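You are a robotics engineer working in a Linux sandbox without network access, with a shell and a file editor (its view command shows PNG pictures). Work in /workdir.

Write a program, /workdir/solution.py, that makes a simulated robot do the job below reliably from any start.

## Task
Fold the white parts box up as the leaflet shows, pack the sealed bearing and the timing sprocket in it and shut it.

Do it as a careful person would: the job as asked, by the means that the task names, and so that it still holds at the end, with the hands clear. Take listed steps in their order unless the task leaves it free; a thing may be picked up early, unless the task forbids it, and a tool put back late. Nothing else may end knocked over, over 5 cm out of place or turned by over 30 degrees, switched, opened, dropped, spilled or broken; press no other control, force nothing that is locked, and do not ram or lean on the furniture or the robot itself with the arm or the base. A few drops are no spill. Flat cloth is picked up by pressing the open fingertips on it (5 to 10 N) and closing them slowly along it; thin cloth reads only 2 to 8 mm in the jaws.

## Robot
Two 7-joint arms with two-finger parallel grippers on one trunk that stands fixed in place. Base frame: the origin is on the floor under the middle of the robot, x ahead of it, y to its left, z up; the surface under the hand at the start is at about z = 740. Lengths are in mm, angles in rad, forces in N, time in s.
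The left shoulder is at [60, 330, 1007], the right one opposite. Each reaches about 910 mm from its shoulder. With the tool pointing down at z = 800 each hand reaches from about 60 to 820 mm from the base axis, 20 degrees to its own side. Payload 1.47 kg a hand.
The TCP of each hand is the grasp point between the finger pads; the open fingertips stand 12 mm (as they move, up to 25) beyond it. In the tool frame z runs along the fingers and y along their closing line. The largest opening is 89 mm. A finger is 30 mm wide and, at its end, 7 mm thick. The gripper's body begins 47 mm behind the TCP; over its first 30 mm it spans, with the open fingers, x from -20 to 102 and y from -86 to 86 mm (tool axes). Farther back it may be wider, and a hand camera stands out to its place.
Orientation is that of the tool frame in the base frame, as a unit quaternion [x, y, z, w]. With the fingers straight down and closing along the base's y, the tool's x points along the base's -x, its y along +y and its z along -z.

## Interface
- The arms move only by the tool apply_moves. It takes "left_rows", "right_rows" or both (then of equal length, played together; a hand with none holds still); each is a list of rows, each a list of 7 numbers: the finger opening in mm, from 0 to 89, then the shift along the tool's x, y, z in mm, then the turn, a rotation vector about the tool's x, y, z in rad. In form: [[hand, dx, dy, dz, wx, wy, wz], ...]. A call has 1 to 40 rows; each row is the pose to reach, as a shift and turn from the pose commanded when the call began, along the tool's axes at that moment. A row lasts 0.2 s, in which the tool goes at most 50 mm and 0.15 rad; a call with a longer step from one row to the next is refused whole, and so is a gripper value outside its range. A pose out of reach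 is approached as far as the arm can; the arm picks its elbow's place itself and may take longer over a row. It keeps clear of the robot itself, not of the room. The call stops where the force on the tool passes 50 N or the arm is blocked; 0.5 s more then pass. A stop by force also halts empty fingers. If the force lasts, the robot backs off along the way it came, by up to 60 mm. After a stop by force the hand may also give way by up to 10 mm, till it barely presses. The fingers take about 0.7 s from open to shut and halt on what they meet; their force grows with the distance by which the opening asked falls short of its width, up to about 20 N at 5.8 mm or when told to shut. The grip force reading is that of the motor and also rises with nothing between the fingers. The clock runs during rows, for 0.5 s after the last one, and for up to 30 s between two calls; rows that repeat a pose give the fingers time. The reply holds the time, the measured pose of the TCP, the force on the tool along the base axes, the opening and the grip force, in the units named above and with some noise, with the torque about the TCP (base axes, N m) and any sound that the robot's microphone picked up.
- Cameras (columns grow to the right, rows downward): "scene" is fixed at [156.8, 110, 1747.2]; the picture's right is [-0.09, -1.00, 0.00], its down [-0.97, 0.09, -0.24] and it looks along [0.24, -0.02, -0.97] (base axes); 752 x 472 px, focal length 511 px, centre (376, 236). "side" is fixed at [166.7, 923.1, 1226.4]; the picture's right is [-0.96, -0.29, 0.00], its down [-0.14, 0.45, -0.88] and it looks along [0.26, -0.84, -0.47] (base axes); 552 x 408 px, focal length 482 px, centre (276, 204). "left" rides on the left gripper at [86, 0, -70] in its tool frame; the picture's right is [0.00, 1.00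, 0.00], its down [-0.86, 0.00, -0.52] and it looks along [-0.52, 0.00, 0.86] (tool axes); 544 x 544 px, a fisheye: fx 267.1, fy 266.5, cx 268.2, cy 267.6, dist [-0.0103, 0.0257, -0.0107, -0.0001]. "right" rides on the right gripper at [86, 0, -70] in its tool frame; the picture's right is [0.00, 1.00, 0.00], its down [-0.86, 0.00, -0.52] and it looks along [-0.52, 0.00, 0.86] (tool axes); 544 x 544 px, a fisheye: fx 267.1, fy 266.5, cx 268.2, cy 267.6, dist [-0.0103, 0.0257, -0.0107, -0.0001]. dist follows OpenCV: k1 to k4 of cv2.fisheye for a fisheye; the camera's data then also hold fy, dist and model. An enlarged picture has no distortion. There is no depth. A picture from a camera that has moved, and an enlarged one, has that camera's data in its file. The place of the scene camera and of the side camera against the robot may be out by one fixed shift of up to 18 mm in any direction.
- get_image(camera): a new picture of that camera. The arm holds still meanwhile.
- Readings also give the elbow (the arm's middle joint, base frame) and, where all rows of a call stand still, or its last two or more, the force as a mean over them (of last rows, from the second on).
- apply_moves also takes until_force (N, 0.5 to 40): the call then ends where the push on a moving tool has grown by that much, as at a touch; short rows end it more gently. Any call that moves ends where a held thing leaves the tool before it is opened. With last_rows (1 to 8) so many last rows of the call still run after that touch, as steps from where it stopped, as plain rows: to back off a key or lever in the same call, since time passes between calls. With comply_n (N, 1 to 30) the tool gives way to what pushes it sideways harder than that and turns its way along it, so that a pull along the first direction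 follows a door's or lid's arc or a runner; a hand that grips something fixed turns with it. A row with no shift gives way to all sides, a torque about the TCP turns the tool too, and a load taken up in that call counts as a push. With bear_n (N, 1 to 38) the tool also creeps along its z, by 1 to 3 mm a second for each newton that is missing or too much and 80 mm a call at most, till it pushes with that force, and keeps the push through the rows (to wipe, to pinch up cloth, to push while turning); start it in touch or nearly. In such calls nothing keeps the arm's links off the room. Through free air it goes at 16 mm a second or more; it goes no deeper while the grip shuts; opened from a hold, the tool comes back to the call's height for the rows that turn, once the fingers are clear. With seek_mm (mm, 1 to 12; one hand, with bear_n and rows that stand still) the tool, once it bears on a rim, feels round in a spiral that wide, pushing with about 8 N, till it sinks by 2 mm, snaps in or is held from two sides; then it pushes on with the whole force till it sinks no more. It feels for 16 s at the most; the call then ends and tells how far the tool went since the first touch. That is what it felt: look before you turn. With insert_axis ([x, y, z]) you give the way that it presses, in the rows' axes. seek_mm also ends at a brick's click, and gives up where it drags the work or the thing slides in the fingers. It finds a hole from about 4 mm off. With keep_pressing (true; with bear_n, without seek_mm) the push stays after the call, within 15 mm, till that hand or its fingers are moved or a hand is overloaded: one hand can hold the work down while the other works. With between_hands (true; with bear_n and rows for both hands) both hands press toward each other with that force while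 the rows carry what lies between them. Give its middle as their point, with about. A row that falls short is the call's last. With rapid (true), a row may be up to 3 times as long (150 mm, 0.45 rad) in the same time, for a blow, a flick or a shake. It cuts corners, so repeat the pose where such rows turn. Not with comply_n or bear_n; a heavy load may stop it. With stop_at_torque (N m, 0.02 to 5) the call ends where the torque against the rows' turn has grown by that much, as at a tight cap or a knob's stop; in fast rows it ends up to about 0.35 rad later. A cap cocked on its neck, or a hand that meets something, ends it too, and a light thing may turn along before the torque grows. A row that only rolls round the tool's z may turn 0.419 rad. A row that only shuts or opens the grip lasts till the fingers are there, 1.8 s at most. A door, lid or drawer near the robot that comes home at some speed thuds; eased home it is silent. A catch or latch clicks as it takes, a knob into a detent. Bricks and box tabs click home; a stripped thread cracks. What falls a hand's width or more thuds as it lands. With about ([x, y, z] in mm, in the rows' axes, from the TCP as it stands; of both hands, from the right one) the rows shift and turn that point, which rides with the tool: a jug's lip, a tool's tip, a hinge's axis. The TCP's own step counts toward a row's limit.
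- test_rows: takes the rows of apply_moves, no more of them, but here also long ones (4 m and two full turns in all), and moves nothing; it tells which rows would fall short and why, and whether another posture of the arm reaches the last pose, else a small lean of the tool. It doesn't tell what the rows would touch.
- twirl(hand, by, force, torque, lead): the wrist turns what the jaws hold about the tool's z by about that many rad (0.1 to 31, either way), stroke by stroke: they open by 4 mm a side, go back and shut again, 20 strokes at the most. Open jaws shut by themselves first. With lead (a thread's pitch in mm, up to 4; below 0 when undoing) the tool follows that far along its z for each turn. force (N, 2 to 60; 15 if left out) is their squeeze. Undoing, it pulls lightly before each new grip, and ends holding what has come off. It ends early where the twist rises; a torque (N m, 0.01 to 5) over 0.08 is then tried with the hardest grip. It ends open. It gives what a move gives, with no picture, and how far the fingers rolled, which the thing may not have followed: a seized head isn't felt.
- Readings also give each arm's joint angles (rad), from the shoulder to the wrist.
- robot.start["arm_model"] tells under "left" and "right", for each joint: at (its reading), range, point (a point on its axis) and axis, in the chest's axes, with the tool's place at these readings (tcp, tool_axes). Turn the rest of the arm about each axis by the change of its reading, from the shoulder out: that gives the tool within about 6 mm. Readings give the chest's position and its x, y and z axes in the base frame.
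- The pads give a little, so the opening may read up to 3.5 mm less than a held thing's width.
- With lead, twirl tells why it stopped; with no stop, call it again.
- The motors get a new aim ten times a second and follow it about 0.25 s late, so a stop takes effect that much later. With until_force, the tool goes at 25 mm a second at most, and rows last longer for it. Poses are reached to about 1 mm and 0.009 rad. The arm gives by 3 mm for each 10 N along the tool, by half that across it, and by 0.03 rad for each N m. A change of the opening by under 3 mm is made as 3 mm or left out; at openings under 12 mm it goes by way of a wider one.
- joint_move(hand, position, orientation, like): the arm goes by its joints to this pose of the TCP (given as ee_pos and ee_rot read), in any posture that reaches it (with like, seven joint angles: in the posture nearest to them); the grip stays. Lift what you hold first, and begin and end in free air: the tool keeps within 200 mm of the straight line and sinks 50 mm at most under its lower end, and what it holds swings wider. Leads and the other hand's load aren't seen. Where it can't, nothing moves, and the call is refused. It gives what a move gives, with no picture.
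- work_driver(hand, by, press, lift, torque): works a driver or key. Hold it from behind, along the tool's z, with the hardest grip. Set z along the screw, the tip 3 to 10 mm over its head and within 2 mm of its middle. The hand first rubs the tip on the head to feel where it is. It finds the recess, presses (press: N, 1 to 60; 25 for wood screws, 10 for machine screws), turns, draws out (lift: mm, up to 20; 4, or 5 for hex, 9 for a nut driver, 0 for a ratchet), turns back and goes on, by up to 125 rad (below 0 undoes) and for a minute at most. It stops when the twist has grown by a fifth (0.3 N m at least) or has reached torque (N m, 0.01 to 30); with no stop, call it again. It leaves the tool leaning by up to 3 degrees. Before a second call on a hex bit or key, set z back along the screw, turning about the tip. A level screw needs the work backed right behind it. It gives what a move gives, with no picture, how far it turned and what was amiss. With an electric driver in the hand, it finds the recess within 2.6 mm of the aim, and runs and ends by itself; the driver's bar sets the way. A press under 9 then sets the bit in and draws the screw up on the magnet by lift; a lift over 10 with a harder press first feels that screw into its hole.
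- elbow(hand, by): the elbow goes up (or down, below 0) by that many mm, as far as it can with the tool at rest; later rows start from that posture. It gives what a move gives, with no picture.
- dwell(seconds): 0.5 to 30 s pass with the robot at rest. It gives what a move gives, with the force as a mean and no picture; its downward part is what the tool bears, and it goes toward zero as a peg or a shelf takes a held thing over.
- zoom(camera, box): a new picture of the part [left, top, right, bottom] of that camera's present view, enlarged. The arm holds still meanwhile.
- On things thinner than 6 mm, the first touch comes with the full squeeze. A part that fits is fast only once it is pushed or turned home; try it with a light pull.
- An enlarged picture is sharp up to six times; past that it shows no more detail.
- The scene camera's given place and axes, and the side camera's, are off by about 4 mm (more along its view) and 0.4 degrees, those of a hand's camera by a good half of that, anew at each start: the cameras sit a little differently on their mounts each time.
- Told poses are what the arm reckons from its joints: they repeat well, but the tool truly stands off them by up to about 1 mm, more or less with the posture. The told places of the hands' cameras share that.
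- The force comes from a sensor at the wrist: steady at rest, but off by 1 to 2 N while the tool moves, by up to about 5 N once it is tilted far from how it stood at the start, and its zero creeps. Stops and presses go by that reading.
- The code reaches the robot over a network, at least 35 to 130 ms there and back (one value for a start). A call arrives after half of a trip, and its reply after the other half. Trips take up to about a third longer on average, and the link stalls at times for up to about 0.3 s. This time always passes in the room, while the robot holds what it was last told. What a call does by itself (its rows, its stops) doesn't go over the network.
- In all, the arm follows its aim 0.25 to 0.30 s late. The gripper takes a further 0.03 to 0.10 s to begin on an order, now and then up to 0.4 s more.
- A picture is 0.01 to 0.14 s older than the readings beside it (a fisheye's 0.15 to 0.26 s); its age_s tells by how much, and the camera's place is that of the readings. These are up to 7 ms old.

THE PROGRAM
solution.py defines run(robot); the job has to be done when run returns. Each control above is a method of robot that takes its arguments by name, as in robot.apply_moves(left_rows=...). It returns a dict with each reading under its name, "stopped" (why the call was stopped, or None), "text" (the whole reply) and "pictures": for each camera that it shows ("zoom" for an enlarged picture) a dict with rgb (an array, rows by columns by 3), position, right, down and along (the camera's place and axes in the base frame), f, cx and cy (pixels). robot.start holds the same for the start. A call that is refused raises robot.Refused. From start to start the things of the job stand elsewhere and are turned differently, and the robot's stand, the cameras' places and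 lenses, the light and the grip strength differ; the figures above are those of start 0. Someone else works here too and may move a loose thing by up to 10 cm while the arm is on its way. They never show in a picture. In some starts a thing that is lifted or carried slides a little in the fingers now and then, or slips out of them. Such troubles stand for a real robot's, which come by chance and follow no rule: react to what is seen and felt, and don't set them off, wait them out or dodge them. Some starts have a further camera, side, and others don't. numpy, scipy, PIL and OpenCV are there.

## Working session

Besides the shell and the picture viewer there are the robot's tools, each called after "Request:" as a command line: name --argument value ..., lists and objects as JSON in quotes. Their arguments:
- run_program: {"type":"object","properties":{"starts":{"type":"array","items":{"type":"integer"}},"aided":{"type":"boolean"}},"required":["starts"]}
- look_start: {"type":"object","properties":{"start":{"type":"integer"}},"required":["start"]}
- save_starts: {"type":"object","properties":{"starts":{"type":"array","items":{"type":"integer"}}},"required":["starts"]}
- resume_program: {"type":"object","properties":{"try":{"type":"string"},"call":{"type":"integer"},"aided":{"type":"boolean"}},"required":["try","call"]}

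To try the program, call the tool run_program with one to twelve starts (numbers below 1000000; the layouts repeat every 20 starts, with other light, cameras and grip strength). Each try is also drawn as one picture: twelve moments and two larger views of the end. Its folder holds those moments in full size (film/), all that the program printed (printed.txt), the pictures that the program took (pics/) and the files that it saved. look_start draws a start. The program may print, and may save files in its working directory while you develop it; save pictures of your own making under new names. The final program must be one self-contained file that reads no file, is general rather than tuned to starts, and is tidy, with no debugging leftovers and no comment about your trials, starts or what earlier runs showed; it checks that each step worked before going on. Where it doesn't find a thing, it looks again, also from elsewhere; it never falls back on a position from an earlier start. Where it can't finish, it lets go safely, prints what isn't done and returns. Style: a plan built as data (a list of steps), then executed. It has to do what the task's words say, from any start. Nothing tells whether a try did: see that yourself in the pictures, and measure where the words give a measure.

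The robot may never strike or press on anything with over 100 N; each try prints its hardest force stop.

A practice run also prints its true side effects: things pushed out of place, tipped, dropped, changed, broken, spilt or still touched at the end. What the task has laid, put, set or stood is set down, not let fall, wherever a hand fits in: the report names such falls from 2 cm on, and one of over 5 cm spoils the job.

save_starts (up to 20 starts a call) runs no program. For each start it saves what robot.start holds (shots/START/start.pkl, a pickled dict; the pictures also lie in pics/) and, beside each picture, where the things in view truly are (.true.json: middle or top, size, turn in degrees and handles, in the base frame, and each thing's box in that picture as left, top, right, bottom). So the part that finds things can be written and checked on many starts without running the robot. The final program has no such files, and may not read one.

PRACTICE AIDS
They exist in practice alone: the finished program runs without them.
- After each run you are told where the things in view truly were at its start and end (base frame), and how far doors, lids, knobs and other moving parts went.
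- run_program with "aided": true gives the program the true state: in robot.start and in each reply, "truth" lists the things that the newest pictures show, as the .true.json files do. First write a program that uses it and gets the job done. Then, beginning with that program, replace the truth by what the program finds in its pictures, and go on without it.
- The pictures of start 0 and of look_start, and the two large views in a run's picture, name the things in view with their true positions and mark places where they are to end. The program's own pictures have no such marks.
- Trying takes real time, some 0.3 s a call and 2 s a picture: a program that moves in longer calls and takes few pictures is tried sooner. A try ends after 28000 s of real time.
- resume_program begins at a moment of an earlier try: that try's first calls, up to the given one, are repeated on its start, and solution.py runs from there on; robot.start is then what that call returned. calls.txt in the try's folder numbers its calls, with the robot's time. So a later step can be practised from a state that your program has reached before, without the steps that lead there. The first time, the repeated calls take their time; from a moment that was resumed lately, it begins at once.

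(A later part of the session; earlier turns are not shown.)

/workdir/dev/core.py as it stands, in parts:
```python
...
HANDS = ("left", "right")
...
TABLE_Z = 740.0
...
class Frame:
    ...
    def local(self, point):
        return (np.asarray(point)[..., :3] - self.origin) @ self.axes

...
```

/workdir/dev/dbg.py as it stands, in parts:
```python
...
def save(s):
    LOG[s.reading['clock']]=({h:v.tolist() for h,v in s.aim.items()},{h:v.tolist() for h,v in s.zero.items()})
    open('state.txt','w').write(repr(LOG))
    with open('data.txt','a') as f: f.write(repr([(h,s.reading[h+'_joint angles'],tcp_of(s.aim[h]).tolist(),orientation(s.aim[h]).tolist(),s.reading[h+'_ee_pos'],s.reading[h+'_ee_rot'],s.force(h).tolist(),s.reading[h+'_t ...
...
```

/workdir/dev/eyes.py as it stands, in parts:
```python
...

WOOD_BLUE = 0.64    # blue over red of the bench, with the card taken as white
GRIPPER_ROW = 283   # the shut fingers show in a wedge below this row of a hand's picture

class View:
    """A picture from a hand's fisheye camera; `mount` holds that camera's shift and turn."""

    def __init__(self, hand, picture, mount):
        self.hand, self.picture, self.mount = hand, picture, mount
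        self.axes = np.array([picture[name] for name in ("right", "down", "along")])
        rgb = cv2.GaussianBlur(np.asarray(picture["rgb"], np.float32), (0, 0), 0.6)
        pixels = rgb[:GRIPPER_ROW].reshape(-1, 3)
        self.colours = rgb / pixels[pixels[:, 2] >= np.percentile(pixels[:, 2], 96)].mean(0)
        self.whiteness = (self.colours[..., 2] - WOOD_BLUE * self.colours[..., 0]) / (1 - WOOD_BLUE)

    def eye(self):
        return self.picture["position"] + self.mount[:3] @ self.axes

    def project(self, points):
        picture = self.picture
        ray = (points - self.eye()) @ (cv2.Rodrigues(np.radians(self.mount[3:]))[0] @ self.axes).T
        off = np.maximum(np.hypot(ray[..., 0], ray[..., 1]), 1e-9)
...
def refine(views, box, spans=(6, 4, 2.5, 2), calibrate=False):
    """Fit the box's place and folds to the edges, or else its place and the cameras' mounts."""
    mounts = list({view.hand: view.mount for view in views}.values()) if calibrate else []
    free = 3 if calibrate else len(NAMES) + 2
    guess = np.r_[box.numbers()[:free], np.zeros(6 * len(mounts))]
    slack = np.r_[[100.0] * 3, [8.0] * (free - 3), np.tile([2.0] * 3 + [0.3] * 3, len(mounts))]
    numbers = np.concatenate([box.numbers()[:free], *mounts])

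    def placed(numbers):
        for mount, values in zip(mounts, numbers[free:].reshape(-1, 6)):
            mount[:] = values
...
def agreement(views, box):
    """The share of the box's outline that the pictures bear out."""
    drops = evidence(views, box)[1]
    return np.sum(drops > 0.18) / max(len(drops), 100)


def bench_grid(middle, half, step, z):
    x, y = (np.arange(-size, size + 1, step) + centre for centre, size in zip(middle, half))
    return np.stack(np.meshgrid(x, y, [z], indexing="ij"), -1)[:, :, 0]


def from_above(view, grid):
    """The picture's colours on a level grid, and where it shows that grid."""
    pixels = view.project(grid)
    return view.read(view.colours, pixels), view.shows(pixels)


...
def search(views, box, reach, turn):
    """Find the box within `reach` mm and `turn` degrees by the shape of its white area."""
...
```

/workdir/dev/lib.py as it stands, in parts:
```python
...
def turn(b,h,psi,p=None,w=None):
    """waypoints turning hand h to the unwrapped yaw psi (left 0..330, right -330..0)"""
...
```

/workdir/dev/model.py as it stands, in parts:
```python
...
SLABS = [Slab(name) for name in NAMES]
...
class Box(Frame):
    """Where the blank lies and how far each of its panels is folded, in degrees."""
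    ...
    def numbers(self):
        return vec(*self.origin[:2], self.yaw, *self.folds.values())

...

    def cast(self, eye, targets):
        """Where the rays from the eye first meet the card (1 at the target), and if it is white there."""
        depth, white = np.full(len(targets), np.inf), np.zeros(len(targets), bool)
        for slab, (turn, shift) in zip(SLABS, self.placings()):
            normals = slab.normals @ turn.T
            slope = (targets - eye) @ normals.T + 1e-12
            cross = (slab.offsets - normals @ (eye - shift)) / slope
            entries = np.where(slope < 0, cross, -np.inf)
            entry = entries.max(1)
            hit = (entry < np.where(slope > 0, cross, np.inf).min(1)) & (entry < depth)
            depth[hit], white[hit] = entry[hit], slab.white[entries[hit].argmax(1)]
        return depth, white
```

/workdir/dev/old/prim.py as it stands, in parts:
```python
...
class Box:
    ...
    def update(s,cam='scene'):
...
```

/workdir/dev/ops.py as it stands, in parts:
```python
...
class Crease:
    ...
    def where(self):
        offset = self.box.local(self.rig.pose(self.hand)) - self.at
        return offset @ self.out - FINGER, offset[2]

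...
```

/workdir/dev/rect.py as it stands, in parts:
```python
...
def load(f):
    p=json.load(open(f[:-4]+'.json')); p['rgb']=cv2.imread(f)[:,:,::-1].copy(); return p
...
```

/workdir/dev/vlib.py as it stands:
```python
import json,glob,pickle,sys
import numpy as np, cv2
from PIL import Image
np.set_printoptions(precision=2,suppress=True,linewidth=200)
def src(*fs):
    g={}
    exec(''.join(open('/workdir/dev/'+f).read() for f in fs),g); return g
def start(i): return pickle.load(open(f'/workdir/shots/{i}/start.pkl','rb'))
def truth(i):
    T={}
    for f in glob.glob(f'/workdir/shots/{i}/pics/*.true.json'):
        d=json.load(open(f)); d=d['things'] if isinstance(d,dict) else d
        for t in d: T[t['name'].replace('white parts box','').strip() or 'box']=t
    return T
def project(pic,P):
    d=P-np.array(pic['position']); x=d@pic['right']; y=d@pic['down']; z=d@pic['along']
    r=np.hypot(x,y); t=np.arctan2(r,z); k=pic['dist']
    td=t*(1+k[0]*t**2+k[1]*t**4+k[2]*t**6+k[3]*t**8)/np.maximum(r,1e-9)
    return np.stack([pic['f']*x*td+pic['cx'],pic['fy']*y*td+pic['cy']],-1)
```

```bash
cd /workdir/dev; python3 - <<'E'
s=open('eyes.py').read()
s=s.replace('''class View:
    """A picture from a hand's fisheye camera; `mount` holds that camera's shift and turn."""

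    def __init__(self, hand, picture, mount):
        self.hand, self.picture, self.mount = hand, picture, mount
        self.axes = np.array([picture[name] for name in ("right", "down", "along")])
        rgb = cv2.GaussianBlur(np.asarray(picture["rgb"], np.float32), (0, 0), 0.6)
        pixels = rgb[:GRIPPER_ROW].reshape(-1, 3)
        self.colours = rgb / pixels[pixels[:, 2] >= np.percentile(pixels[:, 2], 96)].mean(0)
''','''class Camera:
    """What is learned about a hand's camera: its mount's shift and turn, and how white looks in it."""

    def __init__(self):
        self.mount, self.tint = np.zeros(6), None


class View:
    """A picture from a hand's fisheye camera."""

    def __init__(self, picture, camera):
        self.picture, self.camera, self.mount = picture, camera, camera.mount
        self.axes = np.array([picture[name] for name in ("right", "down", "along")])
        rgb = cv2.GaussianBlur(np.asarray(picture["rgb"], np.float32), (0, 0), 0.6)
        pixels = rgb[:GRIPPER_ROW].reshape(-1, 3)
        white = pixels[pixels[:, 2] >= np.percentile(pixels[:, 2], 96)].mean(0)
        if camera.tint is None:
            camera.tint = white / white[0]
        self.colours = rgb / (camera.tint * white[0])
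''')
s=s.replace("mounts = list({view.hand: view.mount for view in views}.values()) if calibrate else []","mounts = list({view.camera: view.mount for view in views}.values()) if calibrate else []")
s+='''

def ring(inner, outer, step):
    """A kernel that takes the mean between two radii."""
    reach = np.arange(-40, 40 + step / 2, step)
    radius = np.hypot(*np.meshgrid(reach, reach))
    kernel = ((radius >= inner) & (radius <= outer)).astype(np.float32)
    return kernel / kernel.sum()


def likeness(view, grid, step):
    """How much each point of the grid looks like the middle of each part, and how well it is seen."""
    colours, shown = from_above(view, grid)
    red, green, blue = np.moveaxis(colours, -1, 0)

    def mean(image, inner, outer):
        return cv2.filter2D(image.astype(np.float32), -1, ring(inner, outer, step))
    around = mean(red, 31, 39) + 0.05
    seal = red - 1.84 * green + 0.84 * blue
    grey = np.clip((blue / (red + 0.01) - 0.7) / 0.2, 0, 1)
    dark = grey * np.clip((0.6 - red) / 0.15, 0, 1)
    bearing = (mean(seal, 13, 20) - np.maximum(mean(seal, 0, 8), mean(seal, 26, 32))) / around / 0.2
    sprocket = mean(dark, 0, 21) - 1.5 * mean(dark, 31, 39) - np.clip(bearing, 0, 1)
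    weight = (mean(shown, 0, 30) > 0.97) / np.linalg.norm(grid - view.eye(), axis=-1) ** 4
    return {"bearing": bearing, "sprocket": sprocket}, weight


def find_parts(views, middle, half, lift=0.0):
    """The parts that lie `lift` above the bench within `half` of `middle`, with their middles."""
    step, found = 2, {}
    grid = bench_grid(middle, np.add(half, 40), step, TABLE_Z + lift + 18)
    scores, weights = zip(*(likeness(view, grid, step) for view in views))
    inside = np.all(abs(grid[..., :2] - middle) <= half, -1)
    for name in PARTS:
        score = sum(each[name] * weight for each, weight in zip(scores, weights)) / (sum(weights) + 1e-30) * inside
        best = np.unravel_index(score.argmax(), score.shape)
        peak = (score > 0.85 * score[best]) & (np.linalg.norm(grid - grid[best], axis=-1) < 15)
        SCORES[name] = score[best], (score * (np.linalg.norm(grid - grid[best], axis=-1) > 45)).max()
        if score[best] > 0.35:
            found[name] = grid[peak].mean(0)[:2]
    return found


class Bench:
    """A map of the bench: how far each point lies inside its rim, and from what stands on it."""

    STEP = 4

    def __init__(self, views, box, parts):
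        self.grid = bench_grid((500, 0), (440, 720), self.STEP, TABLE_Z)
        wood, seen = np.zeros((2, *self.grid.shape[:2]), bool)
        for view in views:
            colours, shown = from_above(view, self.grid)
            red, green, blue = np.moveaxis(cv2.blur(colours, (2, 2)), -1, 0)
            wood |= shown & (abs(blue / (red + 0.01) - WOOD_BLUE) < 0.09) & (red > 0.22)
            seen |= shown
        wood = cv2.morphologyEx(wood.astype(np.uint8), cv2.MORPH_OPEN, np.ones((5, 5)))
        _, labels, stats, _ = cv2.connectedComponentsWithStats(wood)
        wood = (stats[:, cv2.CC_STAT_AREA] > 1500)[labels] & (wood > 0)
        top = cv2.fillConvexPoly(np.zeros(wood.shape, np.uint8), cv2.convexHull(cv2.findNonZero(np.uint8(wood))), 1)
        known = wood | ~seen | (box.distance(self.grid) < 14)
        for middle in parts.values():
            known |= np.linalg.norm(self.grid[..., :2] - middle, axis=-1) < 45
        taken = cv2.morphologyEx(top & np.uint8(~known), cv2.MORPH_OPEN, np.ones((9, 9)))
        self.inside = self.distance(top) - self.distance(1 - top)
        self.room = self.distance(1 - taken)

    def distance(self, mask):
        return cv2.distanceTransform(mask, cv2.DIST_L2, 5) * self.STEP

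    def read(self, layer, points):
        cells = np.rint((points[..., :2] - self.grid[0, 0, :2]) / self.STEP).astype(int)
        return layer[tuple(np.moveaxis(np.clip(cells, 0, np.array(layer.shape) - 1), -1, 0))]
SCORES={}
'''
s=s.replace("WOOD_BLUE = 0.64 ",'PARTS = ("bearing", "sprocket")\nWOOD_BLUE = 0.64 ')
open('eyes.py','w').write(s)
s=open('model.py').read()
s=s.replace('''    def cast(self''','''    def distance(self, points):
        """About how far these points lie outside the flat blank, seen from above."""
        flat = self.local(points)[..., :2]
        return np.min([(flat @ slab.normals[2:, :2].T - slab.offsets[2:]).max(-1) for slab in SLABS], 0)

    def cast(self''')
open('model.py','w').write(s)
E
cat > /tmp/t2.py <<'E'
import sys,time; sys.path.insert(0,'/workdir/dev')
from vlib import *
g=src('core.py','model.py','eyes.py'); globals().update(g)
ims=[]
for i in (14,1,13,2,0,8):
    L=pickle.load(open(f'/workdir/runs/050_start{i}/looks.pkl','rb')); T=truth(i)
    C={h:Camera() for h in HANDS}; t=time.time()
    V=[View(p,C[h]) for h,p,_ in L]
    b=search(V,Box(480,60,0),240,60); b=refine(V,b,(12,8,4)); b=Box(*b.numbers()[:3]); b0=b
    b=refine(V,b,(6,4,2.5,2,2),True)
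    P=find_parts(V,(500,-100),(300,400))
    B=Bench(V,b,P)
    print(i,b0.numbers()[:3],b.numbers()[:3],T['box']['centre'][:2],T['box']['yaw'],f'{agreement(V,b):.2f}',*[c.mount for c in C.values()],f'{time.time()-t:.1f}s')
    print('   ',[P[n]-T[m]['centre'][:2] for n,m in zip(PARTS,('sealed bearing','timing sprocket')) if n in P],np.array(list(SCORES.values())).ravel())
    im=np.zeros(B.grid.shape); 
    for v in V:
        c,s=from_above(v,B.grid); im=np.where(s[...,None]&(im==0),c,im)
    im=np.clip(im*200,0,255); im[abs(B.inside)<5]=(0,255,0); im[(B.room>0)&(B.room<6)]=(255,0,0)
    ims.append(im[::-1,::-1].astype(np.uint8))
Image.fromarray(np.vstack([np.hstack(ims[:3]),np.hstack(ims[3:])])).resize((1620,663)).save('/workdir/v/m.png')
for i in range(20):
    s=start(i); T=truth(i); V=[View(s['pictures'][h],Camera()) for h in HANDS]
    P=find_parts(V,(500,-100),(300,400))
    print(i,[P[n]-T[m]['centre'][:2] if n in P else None for n,m in zip(PARTS,('sealed bearing','timing sprocket'))],np.array(list(SCORES.values())).ravel())
E
python3 /tmp/t2.py
```

```text
14 [386.5   68.26   7.86] [386.6   68.18   7.93] [386.0, 69.0] 8.0 0.96 [-0.88  0.31 -0.22  0.21 -0.29  0.01] [-1.92  1.08  4.58 -0.02 -0.05 -0.1 ] 2.1s
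    [array([ 0.25, -0.25]), array([ 0.15, -0.36])] [1.54 0.07 0.77 0.42]
1 [392.56 213.19  22.22] [393.48 212.75  22.07] [394.0, 214.0] 22.0 0.94 [-0.21  1.87  2.08  0.15  0.01  0.02] [ 0.27  1.35  3.27 -0.01  0.09 -0.17] 1.9s
    [array([ 0., -1.]), array([-1.69, -0.54])] [1.46 0.08 0.81 0.41]
13 [534.7   58.59 -20.57] [534.74  58.45 -20.64] [535.0, 61.0] -21.0 0.96 [-0.23  2.03  2.05 -0.28 -0.03 -0.17] [ 2.27 -0.42  0.03 -0.29  0.15 -0.26] 1.8s
    [array([ 0.4, -2.6]), array([-6.64,  4.36])] [1.38 0.06 0.77 0.24]
2 [520.99 -58.07   9.27] [520.9  -57.82   9.17] [522.0, -58.0] 9.0 0.93 [ 0.93 -1.47 -0.02 -0.12  0.02 -0.11] [ 0.43  1.5   1.04 -0.07  0.   -0.01] 1.7s
    [array([-1.,  1.]), array([-4.67,  1.24])] [1.46 0.05 0.8  0.13]
0 [485.5  129.42  23.85] [484.57 129.81  24.01] [485.0, 130.0] 24.0 0.94 [-0.46  0.92  2.81  0.   -0.24  0.3 ] [-1.91  0.11 -1.12  0.24 -0.33  0.08] 1.8s
    [array([1.25, 0.75]), array([2.71, 0.67])] [1.61 0.1  0.81 0.4 ]
8 [466.46  94.78  30.26] [466.84  94.1   30.15] [466.0, 94.0] 30.0 0.95 [ 0.51  0.84 -2.2  -0.17  0.2   0.08] [ 1.61 -1.18  4.27  0.02 -0.07 -0.27] 1.8s
    [array([-1.22,  0.33]), array([-5.85,  4.33])] [1.51 0.07 0.96 0.16]
0 [array([-0.75,  1.25]), array([1.31, 1.31])] [1.66 0.14 0.79 0.55]
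1 [None, array([-4., -3.])] [0.18 0.12 0.86 0.36]
2 [array([1.78, 3.33]), array([-2.75,  5.69])] [1.2  0.16 0.89 0.48]
3 [array([ 2.33, -2.22]), array([-8.17,  2.55])] [1.34 0.07 0.82 0.45]
4 [array([-5.33,  2.78]), array([-6.34,  3.06])] [1.5  0.15 0.86 0.41]
5 [array([-3.33, -1.78]), array([-6.18,  5.35])] [1.47 0.1  0.78 0.46]
6 [array([ 0.75, -3.25]), array([-3.26, -1.74])] [1.48 0.13 0.78 0.46]
7 [array([5., 1.]), array([ 1.65, -1.86])] [1.28 0.07 0.78 0.42]
8 [array([-2.33, -0.78]), array([-3.17, 10.94])] [1.68 0.09 0.96 0.31]
9 [array([-0.25, -0.75]), array([-3.36, -1.  ])] [1.57 0.08 0.81 0.29]
10 [array([-4., -1.]), array([-8.93,  5.93])] [1.39 0.06 0.64 0.32]
11 [array([-2., -2.]), array([-4.48,  5.84])] [1.46 0.12 0.93 0.25]
12 [array([3., 3.]), array([-1.06,  2.17])] [1.09 0.09 0.86 0.47]
13 [array([ 2., -4.]), array([-4.17,  0.94])] [1.34 0.11 0.86 0.3 ]
14 [array([-2.25,  0.25]), array([-3.,  0.])] [1.5  0.12 0.79 0.52]
15 [array([-0.25, -1.25]), array([-3.22, -0.28])] [1.46 0.1  0.75 0.52]
16 [array([-0.25,  0.75]), array([-0.97,  1.21])] [1.62 0.13 0.83 0.48]
17 [array([-1.43,  0.  ]), array([-2.23,  1.23])] [1.28 0.11 0.82 0.38]
18 [array([-6.78, -2.33]), array([-7.78, -0.78])] [1.31 0.17 0.81 0.23]
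19 [array([-2.22, -0.33]), array([-4.65,  4.19])] [1.58 0.22 0.83 0.54]
```

View /workdir/v/m.png

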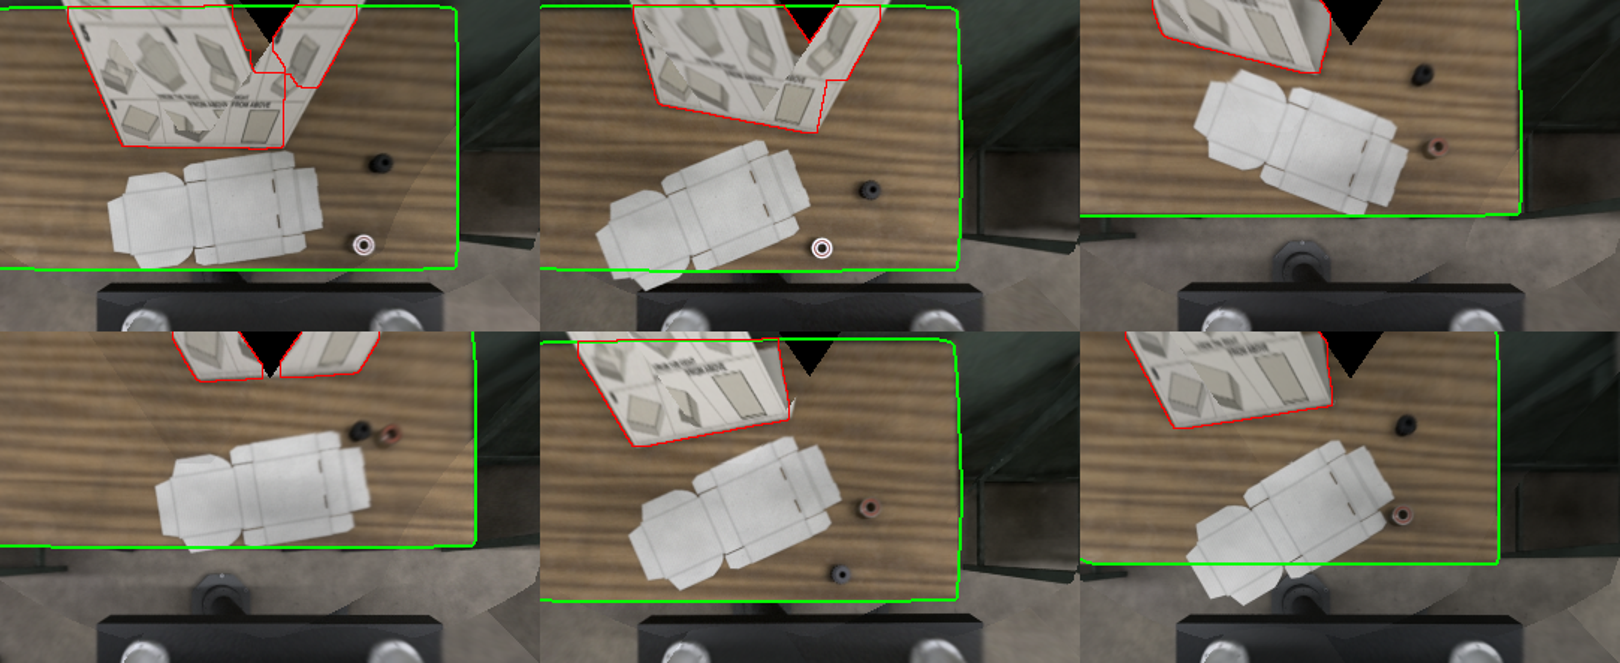

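```bash
cd /workdir/runs; for r in 026 027 028 029 030 031 032; do echo "== $r"; grep -v '^  q' ${r}_start7/printed.txt | sed -E 's/Eb[-+][=?][0-9]+ //g' | cut -c1-230 | tail -n 14; done
```

```text
== 026
    rig.go('right',c.pose(a,z),speed=30,rest=2); rep((a,z))
    ~~~~~~^^^^^^^^^^^^^^^^^^^^^^^^^^^^^^^^^^^^^
  File "solution.py", line 180, in go
    self.move({hand: list(way)}, **options)
    ~~~~~~~~~^^^^^^^^^^^^^^^^^^^^^^^^^^^^^^
  File "solution.py", line 166, in move
    self.check(reply, parts)
    ~~~~~~~~~~^^^^^^^^^^^^^^
  File "solution.py", line 254, in check
    try: _check(s,r,hands)
         ~~~~~~^^^^^^^^^^^
  File "solution.py", line 177, in check
    raise Failed(f"a move was cut short ({reply['stopped'] or 'out of reach'})")
<run_path>.Failed: a move was cut short (stopped in row 4 (right hand): the force on the tool passed its limit at 53 N (the readings are from after the stop); the commanded pose is now the measured one)
== 027
rest | L [ 49.2 103.1  84.7] F[-0.4  0.4  0. ] w0 R [ 86.  -42.4  84.7] F[0.  0.1 0.4] w56 | S-=70 S+=72 Ef-=61 Ef+=62 Eb-=-1 box[452.0, 9.0, 742.0],0.0,t0 t=203
rest | L [-49.2 102.7  85.1] F[-0.2  0.2  0.2] w0 R [-86.8 -42.7  84.5] F[-0.2  0.1  0. ] w56 | S-=71 S+=72 Ef-=61 Ef+=62 box[452.0, 9.0, 742.0],1.0,t0 t=224
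  bite1 [107.1   0. ] [4.3 2.5] 0.10000000000002274
  bite2 [106.9   0.1] [6.2 0.9]
  lift [75.  72.5] [3.9 1.6]
prised | L [-0.9 29.   7.4] F[ 1.8 -0.6 22.5] w0 R [  -1.3 -181.5   72.5] F[-0.1 -3.9  1.6] w0 | S-=71 S+=72 Ef-=61 Ef+=62 F=34 T=12 I=11 box[451.0, 10.0, 741.0],1.0,t0 t=260
up | L [-0.9 29.   7.3] F[ 1.8 -0.6 22.6] w0 R [  -0.  -121.9   88.2] F[ 0.1 -2.   1.3] w0 | S-=65 S+=66 Ef-=67 Ef+=68 F=49 T=51 I=14 box[451.0, 10.0, 741.0],1.0,t0 t=263
(0, 92) | L [-0.9 29.1  7.3] F[ 1.9 -0.6 22.6] w0 R [   0.1 -106.3   92.5] F[ 1.4 -1.3  1.8] w0 | S-=63 S+=64 Ef-=75 Ef+=75 F=62 T=46 I=12 box[451.0, 10.0, 741.0],1.0,t0 t=264
(-15, 90) | L [-0.9 29.1  7.3] F[ 1.8 -0.6 22.5] w0 R [ -0.6 -92.   90.4] F[ 1. -1.  2.] w0 | S-=63 S+=64 Ef-=83 Ef+=82 F=70 T=48 I=12 box[451.0, 10.0, 741.0],1.0,t0 t=266
(-30, 84) | L [-0.9 29.1  7.3] F[ 1.9 -0.5 22.4] w0 R [ -0.6 -76.7  85. ] F[-0.1 -1.   3. ] w0 | S-=64 S+=65 Ef-=95 Ef+=94 F=79 T=50 I=14 box[451.0, 10.0, 741.0],1.0,t0 t=268
(-40, 72) | L [-0.9 29.   7.3] F[ 2.1 -0.6 22.6] w0 R [  0.5 -64.9  75.6] F[0.  0.7 6.3] w0 | S-=67 S+=68 Ef-=112 Ef+=111 F=89 T=51 I=15 box[451.0, 10.0, 741.0],1.0,t0 t=269
(-48, 64) | L [-0.9 29.   7.3] F[ 2.  -0.6 22.6] w0 R [  0.7 -55.9  68.4] F[-0.5  1.7  7.2] w0 | S-=71 S+=72 Ef-=126 Ef+=126 F=96 T=51 I=15 box[451.0, 10.0, 741.0],1.0,t0 t=270
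(-68, 58) | L [-0.9 29.3  7.3] F[ 2.  -0.2 22.5] w0 R [  3.5 -41.1  65.1] F[ 0.7 -7.3 12.9] w0 | S-=74 S+=73 Ef-=133 Ef+=135 F=99 T=47 I=24 box[451.0, 10.0, 741.0],1.0,t0 t=272
(-70, 50) | L [-1.  29.4  7.3] F[ 2.2 -0.  22.3] w0 R [  3.3 -39.8  62. ] F[ -4.4 -11.9  23.9] w0 | S-=75 S+=74 Ef-=135 Ef+=136 F=100 T=42 I=32 box[451.0, 11.0, 741.0],1.0,t0 t=274
== 028
fwd | L [ 2.7 87.5 26.3] F[-0.  -0.2  5.8] w91 R [  0.  -34.8  57.1] F[-0.3 -0.7  1.4] w0 | S-=86 S+=87 Ef-=98 Ef+=98 F=91 T=73 I=15 box[451.0, 8.0, 741.0],1.0,t0 t=288
105 | L [ 2.8 87.6 26.1] F[ 0.5 -0.3  5. ] w91 R [  1.4 -31.5  46.5] F[ 1.1 -1.1  4. ] w0 | S-=87 S+=87 Ef-=97 Ef+=98 F=91 T=70 I=33 box[451.0, 8.0, 741.0],1.0,t0 t=290
120 | L [ 2.  87.6 25.6] F[ 0.1 -0.2  4.5] w91 R [  0.6 -33.3  34.7] F[1.7 0.6 2.2] w0 | S-=88 S+=88 Ef-=94 Ef+=94 F=91 T=75 I=44 box[451.0, 8.0, 741.0],1.0,t0 t=291
135 | L [ 1.9 87.8 25.3] F[ 0.2 -0.1  4. ] w91 R [  0.8 -38.5  26. ] F[1.4 1.2 2.6] w0 | S-=88 S+=88 Ef-=93 Ef+=93 F=90 T=77 I=56 box[451.0, 8.0, 741.0],1.0,t0 t=293
released | L [ 2.  87.7 26. ] F[-0.6  0.4  5.4] w91 R [   0.1 -106.3  110.2] F[ 0.3 -0.  -0.4] w0 | S-=87 S+=87 Ef-=89 Ef+=89 F=58 T=43 I=26 box[451.0, 8.0, 741.0],1.0,t0 t=297
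== 029
    rig.go('right',roll_pose(box,F,h),speed=30,rest=2); rep((F,h))
    ~~~~~~^^^^^^^^^^^^^^^^^^^^^^^^^^^^^^^^^^^^^^^^^^^^
  File "solution.py", line 180, in go
    self.move({hand: list(way)}, **options)
    ~~~~~~~~~^^^^^^^^^^^^^^^^^^^^^^^^^^^^^^
  File "solution.py", line 166, in move
    self.check(reply, parts)
    ~~~~~~~~~~^^^^^^^^^^^^^^
  File "solution.py", line 254, in check
    try: _check(s,r,hands)
         ~~~~~~^^^^^^^^^^^
  File "solution.py", line 177, in check
    raise Failed(f"a move was cut short ({reply['stopped'] or 'out of reach'})")
<run_path>.Failed: a move was cut short (stopped in row 3 (right hand): the held thing left the tool; the commanded pose is now the measured one)
== 030
  MSG stopped in row 3 (right hand): the held thing left the tool; the commanded pose is now the measured one
'stopped in row 3 (right hand): the held thing left the tool; the commanded pose is now the measured one'
[ -0.  -88.4  15.4] 10.183223811787556
15 | L [ 3.6 85.6 27.5] F[-0.2  0.   3.8] w91 R [  0.6 -85.6  18.9] F[-1.4  1.7  6.1] w20 | S-=89 S+=89 Ef-=90 Ef+=90 F=89 T=87 I=77 box[451.0, 8.0, 741.0],1.0,t0 t=315
13.2 {}
10 | L [ 3.6 85.6 27.7] F[-0.4  0.2  4.2] w91 R [  1.  -86.3  18.9] F[-1.1 -0.1  5.5] w18 | S-=89 S+=89 Ef-=90 Ef+=90 F=89 T=83 I=84 box[451.0, 8.0, 741.0],1.0,t0 t=316
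24.0 {}
0 | L [ 3.6 85.6 27.8] F[-0.5  0.1  4.3] w91 R [  1.  -86.4  18.9] F[-0.8 -0.3  5.7] w18 | S-=89 S+=89 Ef-=90 Ef+=90 F=89 T=82 I=84 box[451.0, 8.0, 741.0],1.0,t0 t=318
23.4 {}
40 | L [ 3.8 85.5 28. ] F[-0.6  0.2  4.7] w91 R [  0.7 -86.4  19.6] F[-0.5  0.6  1.2] w40 | S-=88 S+=88 Ef-=89 Ef+=89 F=88 T=77 I=73 box[451.0, 8.0, 741.0],1.0,t0 t=320
1.2 {}
up | L [ 3.8 85.4 28.4] F[-0.7  0.3  5.4] w91 R [  0.  -88.6 120.4] F[ 0.4 -0.9  0.2] w40 | S-=88 S+=88 Ef-=89 Ef+=89 F=58 T=50 I=48 box[451.0, 7.0, 741.0],1.0,t0 t=322
up | L [  2.5  86.  118.8] F[-0.6  0.6  0. ] w89 R [  0.2 -88.2 120.1] F[ 0.3 -0.9  0.1] w40 | S-=71 S+=72 Ef-=89 Ef+=89 F=58 T=50 I=48 box[451.0, 7.0, 742.0],1.0,t0 t=323
== 031
  MSG stopped in row 3 (right hand): the held thing left the tool; the commanded pose is now the measured one
(18, 7, 30, 30) | L [ 3.5 85.9 27.6] F[-0.5  0.7  4.4] w91 R [ -0.1 -78.5  18.7] F[ 1.  -3.3  0.6] w31 | S-=88 S+=88 Ef+=90 F=88 T=82 I=66 box[451.0, 10.0, 741.0],0.0,t0 t=315
2.4
(5, 7, 30, 30) | L [ 3.6 85.8 27.6] F[-0.5  0.5  4.2] w91 R [  0.6 -77.3   7. ] F[ 0.4 -3.1  3.7] w31 | S-=89 S+=89 Ef+=90 F=89 T=85 I=70 box[451.0, 11.0, 741.0],0.0,t0 t=317
2.8
(5, 5, 0, 18) | L [ 3.8 85.5 28. ] F[-0.5  0.1  4.6] w91 R [  0.3 -84.7   6.5] F[-0.3 -3.1  4.5] w12 | S-=89 S+=89 Ef+=90 F=90 T=70 I=107 box[451.0, 13.0, 741.0],0.0,t0 t=318
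25.0
(5, 12, 0, 16) | L [ 3.7 84.8 28.9] F[-1.1  0.1  6.6] w91 R [  0.8 -83.1   6.3] F[0.8 3.5 3.5] w16 | S-=89 S+=89 Ef+=90 F=90 T=70 I=108 box[451.0, 12.0, 742.0],0.0,t0 t=320
25.0
(5, 0, 0, 11) | L [ 3.6 85.4 28.2] F[-0.4 -0.2  4.4] w91 R [  0.5 -87.7   5.5] F[-0.3 -1.2  2.7] w9 | S-=89 S+=89 Ef+=90 F=90 T=72 I=108 box[450.0, 11.0, 741.0],0.0,t0 t=322
24.7
(5, 0, 40, 11) | L [ 3.6 85.4 28.3] F[-0.5  0.   4.7] w91 R [  0.5 -87.7   5.6] F[ 0.1 -0.8  0.2] w40 | S-=89 S+=89 Ef+=90 F=90 T=72 I=107 box[450.0, 11.0, 741.0],0.0,t0 t=324
0.0
up | L [ 3.7 85.4 28.3] F[-0.5  0.1  4.9] w91 R [  0.6 -87.6 119.8] F[ 0.7 -0.8 -0.5] w40 | S-=89 S+=88 Ef+=90 F=90 T=72 I=107 box[450.0, 11.0, 741.0],0.0,t0 t=325
== 032
dict_keys(['stopped', 'text', 'clock', 'left_ee_pos', 'left_ee_rot', 'left_contact_force', 'left_torque', 'left_width', 'left_gripper_force', 'left_joint angles', 'left_elbow', 'right_ee_pos', 'right_ee_rot', 'right_contact_force'
free | L [  2.9  84.2 119.1] F[-0.2  0.1  0.2] w89 R [  0.9 -89.3 119.8] F[ 0.5 -0.7 -0.1] w40 | S-=88 S+=88 Ef-=90 Ef+=90 F=90 T=72 I=107 box[450.0, 11.0, 741.0],0.0,t0 t=326
8 | L [  2.7  84.1 118.7] F[-0.3  0.2  0. ] w89 R [ -1.5 -88.1  55. ] F[0.6 0.2 7.2] w0 | S-=89 S+=89 Ef-?90 Ef+=90 F=90 T=79 I=100 box[450.0, 11.0, 742.0],0.0,t0 t=335
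  MSG heard: click, click
16 | L [  2.6  84.2 118.7] F[-0.4  0.1 -0.1] w89 R [ -1.4 -88.3  54.8] F[ 1.2  1.2 13.7] w0 | S-=89 S+=89 Ef-?90 Ef+=90 F=90 T=80 I=99 box[450.0, 11.0, 742.0],0.0,t0 t=339
25 | L [  2.6  84.2 118.8] F[-0.2  0.2 -0.1] w89 R [ -1.5 -88.4  54.4] F[ 2.7  1.3 21. ] w0 | S-=89 S+=89 Ef-?90 Ef+=90 F=90 T=83 I=96 box[450.0, 11.0, 742.0],0.0,t0 t=342
35 | L [  2.5  84.2 118.8] F[-0.3  0.2 -0.1] w89 R [ -1.6 -88.5  54. ] F[ 3.   2.  30.1] w0 | S-=89 S+=89 Ef-?90 Ef+=90 F=90 T=87 I=92 box[450.0, 11.0, 742.0],0.0,t0 t=346
up | L [  2.8  84.1 118.7] F[-0.2  0.1  0.1] w89 R [ -1.7 -88.3 119.7] F[-0.2 -0.7 -0.2] w0 | S-=89 S+=89 Ef-?90 Ef+=90 F=89 T=87 I=92 box[449.0, 10.0, 742.0],0.0,t0 t=349
{'name': 'white parts box inner wall', 'centre': [449.0, -75.0, 768.0], 'handles': [[449.0, -74.0, 751.0]], 'moves': 'turns', 'axis': [-1.0, 0.0, 0.0], 'pivot': [449.0, -75.0, 793.0], 'now': 92.0, 'shut_open': [90.0, 0.0]}
```

```bash
cd /workdir/runs; for r in 035 044 048 049; do echo "== $r"; grep -v '^  q' ${r}_start7/printed.txt | sed -E 's/(E[bf][-+]|S[-+]|[FTI])[=?][0-9]+ //g' | cut -c1-210 | tail -n 22; done
```

```text
== 035
  bite1 [43.3  0.7] [7.3 0.6] 0.39999999999997726
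  bite2 [43.2  0.9] [10.7  1.8]
  lift [26.9 34.8] [ 5.  -1.2]
Wprised | L [-123.9  228.2   34.8] F[-5.   1.6 -1.2] w0 R [ 14.9 188.4   5.3] F[ 1.6  3.4 25.4] w0 | W-=53 box[449.0, 10.0, 742.0],0.0,t0 t=399
  over [-29.4   7.5] [4.  6.8]
Wover | L [-66.5 260.1   7.5] F[-4.  -1.4  6.8] w0 R [ 14.9 188.4   5.3] F[ 1.7  3.7 25.2] w0 | W-=172 box[449.0, 10.0, 742.0],0.0,t0 t=408
Wrest | L [-94.8 260.   79.1] F[ 0.   0.4 -0.2] w0 R [ 14.9 188.4   5.3] F[ 1.7  3.5 25.1] w0 | W-=91 box[449.0, 10.0, 742.0],0.0,t0 t=411
  bite1 [43.3  0.6] [5.7 3.4] 0.40004799990401807
  bite2 [42.6  0.6] [7.2 5. ]
  lift [27.3 31.5] [7.8 1.4]
Wprised | L [124.3 228.4  31.5] F[7.8 1.7 1.4] w0 R [-17.5 187.5   5.3] F[-1.9 -0.3 26. ] w0 | W-=91 W+=47 box[448.0, 10.0, 742.0],1.0,t0 t=464
  over [-31.6   7.6] [2.6 6.7]
Wover | L [ 63.7 259.6   7.6] F[ 2.6 -0.7  6.7] w0 R [-17.5 187.6   5.3] F[-1.5 -0.1 25.7] w0 | W-=91 W+=172 box[448.0, 10.0, 742.0],1.0,t0 t=472
Wrest | L [ 91.3 259.9  78.5] F[ 0.2 -0.1  0.4] w0 R [-17.5 187.6   5.3] F[-1.7 -0.2 25.8] w0 | W-=91 W+=92 box[448.0, 10.0, 742.0],1.0,t0 t=475
  bite1 [42.8  0.6] [8.8 2.8] 0.6000000000000227
  bite2 [42.3  0.5] [11.2  3.2]
  lift [24.9 34.7] [5.8 2.4]
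Pprised | L [ -1.8 355.9  34.7] F[-0.4  5.8  2.4] w0 R [  0.  198.6   5.2] F[ 0.9 -0.9 25. ] w0 | W-=91 W+=92 P=54 box[449.0, 8.0, 742.0],1.0,t0 t=520
  over [-33.2   8.1] [ 3.  14.3]
Pover | L [ -2.6 293.6   8.1] F[-4.   3.  14.3] w0 R [ -0.  198.6   5.2] F[ 1.3 -0.5 24.6] w0 | W-=91 W+=92 P=172 box[449.0, 8.0, 742.0],1.0,t0 t=528
Prest | L [ -1.6 322.6  78.9] F[ 0.1  0.1 -0.6] w0 R [  0.  198.6   5.2] F[ 0.8 -0.9 25.1] w0 | W-=91 W+=92 P=93 box[449.0, 8.0, 742.0],1.0,t0 t=531
end | L [ -1.5 322.6  79. ] F[ 0.   0.  -0.4] w0 R [ -0.4 198.3  99.3] F[-0.  -0.3  0.2] w0 | W-=91 W+=92 P=93 box[448.0, 7.0, 742.0],1.0,t0 t=534
== 044
  over [-11.7  28.9] [ 3.9 -0.1]
over | L [ -1.4 319.3  28.9] F[ 0.7  3.9 -0.1] w0 R [  0.8 199.8   5.4] F[ 0.8 -1.  25.1] w0 | W-=91 P=116 box[449.0, 8.0, 742.0],1.0,t0 t=528
Traceback (most recent call last):
  File "solution.py", line 441, in run
    press_down(rig,{'right':spot},24); rep('hold')
    ~~~~~~~~~~^^^^^^^^^^^^^^^^^^^^^^^
  File "solution.py", line 309, in press_down
    raise Failed("the card is not where the hand presses")
<run_path>.Failed: the card is not where the hand presses
== 048
low | L [ -1.3 151.7   6.2] F[-0.4  5.1  1.8] w0 R [  0.1 -36.6   7. ] F[ 2.6  1.6 21. ] w0 | B=1 L=74 W-=91 P?60 box[448.0, 7.0, 741.0],1.0,t0 t=573
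50 | L [ -1.6 127.6  44.2] F[0.3 3.5 0.8] w0 R [  0.1 -36.6   7. ] F[ 2.6  1.6 21. ] w0 | B=48 L=58 W-=91 P?60 box[448.0, 7.0, 741.0],1.0,t0 t=576
82 | L [  0.9 110.5  51.1] F[-7.1 16.6 23.8] w0 R [ -0.2 -39.7   7. ] F[ 1.1 -3.3 22.4] w0 | B=62 L=60 W-=90 P?60 box[449.0, 3.0, 741.0],0.0,t0 t=579
rest | L [ -1.3 151.7  18.1] F[-0.  -0.2 -0.3] w0 R [ -0.1 -39.8   7. ] F[ 0.5 -3.4 23.2] w0 | B=27 L=40 W-=90 P?60 box[449.0, 3.0, 741.0],0.0,t0 t=581
stop | L [  2.8 163.5  18.1] F[-0.4 -0.2 -0.2] w0 R [ -0.4 -96.7  37.8] F[ 0.1 -0.1 -0.8] w0 | B=25 L=38 W-=90 P?59 box[447.0, -4.0, 741.0],2.0,t0 t=648
60 | L [ -0.9 113.2  64.6] F[-1.   1.4  0. ] w0 R [ -0.3 -96.7  37.9] F[ 0.3 -0.1 -0.4] w0 | B=59 L=54 W-=90 P?59 box[447.0, -4.0, 741.0],2.0,t0 t=652
87 | L [-0.9 78.  64.3] F[0.2 0.9 1.5] w0 R [ -0.3 -96.7  37.9] F[ 0.2 -0.4 -0.3] w0 | B=88 L=63 W-=90 P=59 box[447.0, -4.0, 741.0],2.0,t0 t=654
66 | L [-1.7 45.8 77.7] F[-1.5  0.3  0.4] w0 R [ -0.3 -96.7  38. ] F[ 0.3 -0.4 -0.4] w0 | B=90 L=64 W-=90 P=59 box[447.0, -4.0, 741.0],2.0,t0 t=656
flap | L [-1.5 46.  77.4] F[-1.   0.  -0.4] w0 R [  0.2 -88.1 100.5] F[-0.1  0.1  0.1] w0 | B=87 L=72 W-=90 P=59 box[447.0, -4.0, 741.0],2.0,t0 t=662
behind | L [-1.3 98.  36.5] F[-0.5  1.6 -1.3] w0 R [  0.3 -88.4 100.8] F[-0.  -0.4  0. ] w0 | B=88 L=70 W-=90 P=63 box[447.0, -4.0, 741.0],2.0,t0 t=666
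(71, 80) | L [-1.3 98.2 36.6] F[-0.8  2.2 -1.2] w0 R [  0.3 -84.8  92.9] F[ 1.  -1.7  0.7] w0 | B=88 L=72 W-=90 P=77 box[447.0, -4.0, 741.0],2.0,t0 t=667
(72, 102) | L [-1.3 98.8 36.4] F[-1.1  3.3 -1. ] w0 R [  0.3 -78.4  86.6] F[ 1.2 -2.4  0.9] w0 | B=87 L=74 W-=90 P=98 box[447.0, -4.0, 741.0],2.0,t0 t=669
(79, 100) | L [-1.3 98.5 36.5] F[-0.7  3.  -0.9] w0 R [  0.4 -82.   66.4] F[ 0.6 -2.3  0.4] w0 | B=87 L=80 W-=90 P=98 box[447.0, -4.0, 741.0],2.0,t0 t=670
off | L [-1.4 97.3 36.7] F[-0.4  0.3 -0.3] w0 R [  -0.6 -100.8   76. ] F[0.2 0.1 0.5] w0 | B=88 L=74 W-=90 P=67 box[447.0, -6.0, 741.0],2.0,t0 t=672
== 049
off | L [-1.2 97.5 36.7] F[-0.7  0.5  0.1] w0 R [ -0.1 -96.7  59.3] F[ 0.2  0.1 -0.1] w0 | B=87 L=82 W-=90 W+=91 P=92 box[447.0, -6.0, 741.0],2.0,t0 t=673
wait | L [-1.2 97.7 36.6] F[-0.5  0.7 -0.1] w0 R [ -0.1 -96.5  59.4] F[ 0.2 -0.  -0.1] w0 | B=87 L=82 W-=90 W+=91 P=92 box[447.0, -6.0, 741.0],2.0,t0 t=678
down | L [-1.2 97.6 36.5] F[-0.4  0.  -0.1] w0 R [  0.5 -65.8  53.8] F[-0.2  0.4  0.6] w0 | B=88 L=93 W-=90 W+=91 P=87 box[447.0, -6.0, 741.0],2.0,t0 t=682
pressed | L [-1.3 97.6 36.5] F[-0.5  0.  -0.1] w0 R [ -4.  -67.   49.2] F[2.3 1.6 5. ] w0 | B=88 L=94 W-=90 W+=91 P=85 box[447.0, -6.0, 741.0],2.0,t0 t=686
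released | L [-1.2 97.5 36.5] F[-0.3 -0.1 -0.2] w0 R [  0.4 -65.5  89.4] F[ 0.   0.  -0.2] w0 | B=88 L=94 W-=90 W+=91 P=85 box[447.0, -6.0, 741.0],2.0,t0 t=697
free | L [ -0.7 122.2  36.3] F[-0.  -0.3 -0.4] w0 R [  0.3 -65.4  89.3] F[ 0.   0.  -0.2] w0 | B=88 L=94 W-=90 W+=91 P=85 box[447.0, -6.0, 741.0],2.0,t0 t=699
later | L [  2.6 222.2 136.7] F[ 0.1 -0.5 -0.7] w0 R [  -3.1 -166.   189.2] F[ 0.3 -0.   0.2] w0 | B=88 L=94 W-=90 W+=91 P=85 box[447.0, -6.0, 741.0],2.0,t0 t=721
94.5 87.7
later | L [  2.6 222.2 136.7] F[ 0.1 -0.4 -0.4] w0 R [  -3.1 -166.   189.2] F[ 0.2 -0.   0.2] w0 | B=88 L=94 W-=90 W+=91 P=85 box[447.0, -6.0, 741.0],2.0,t0 t=742
94.5 87.7
```

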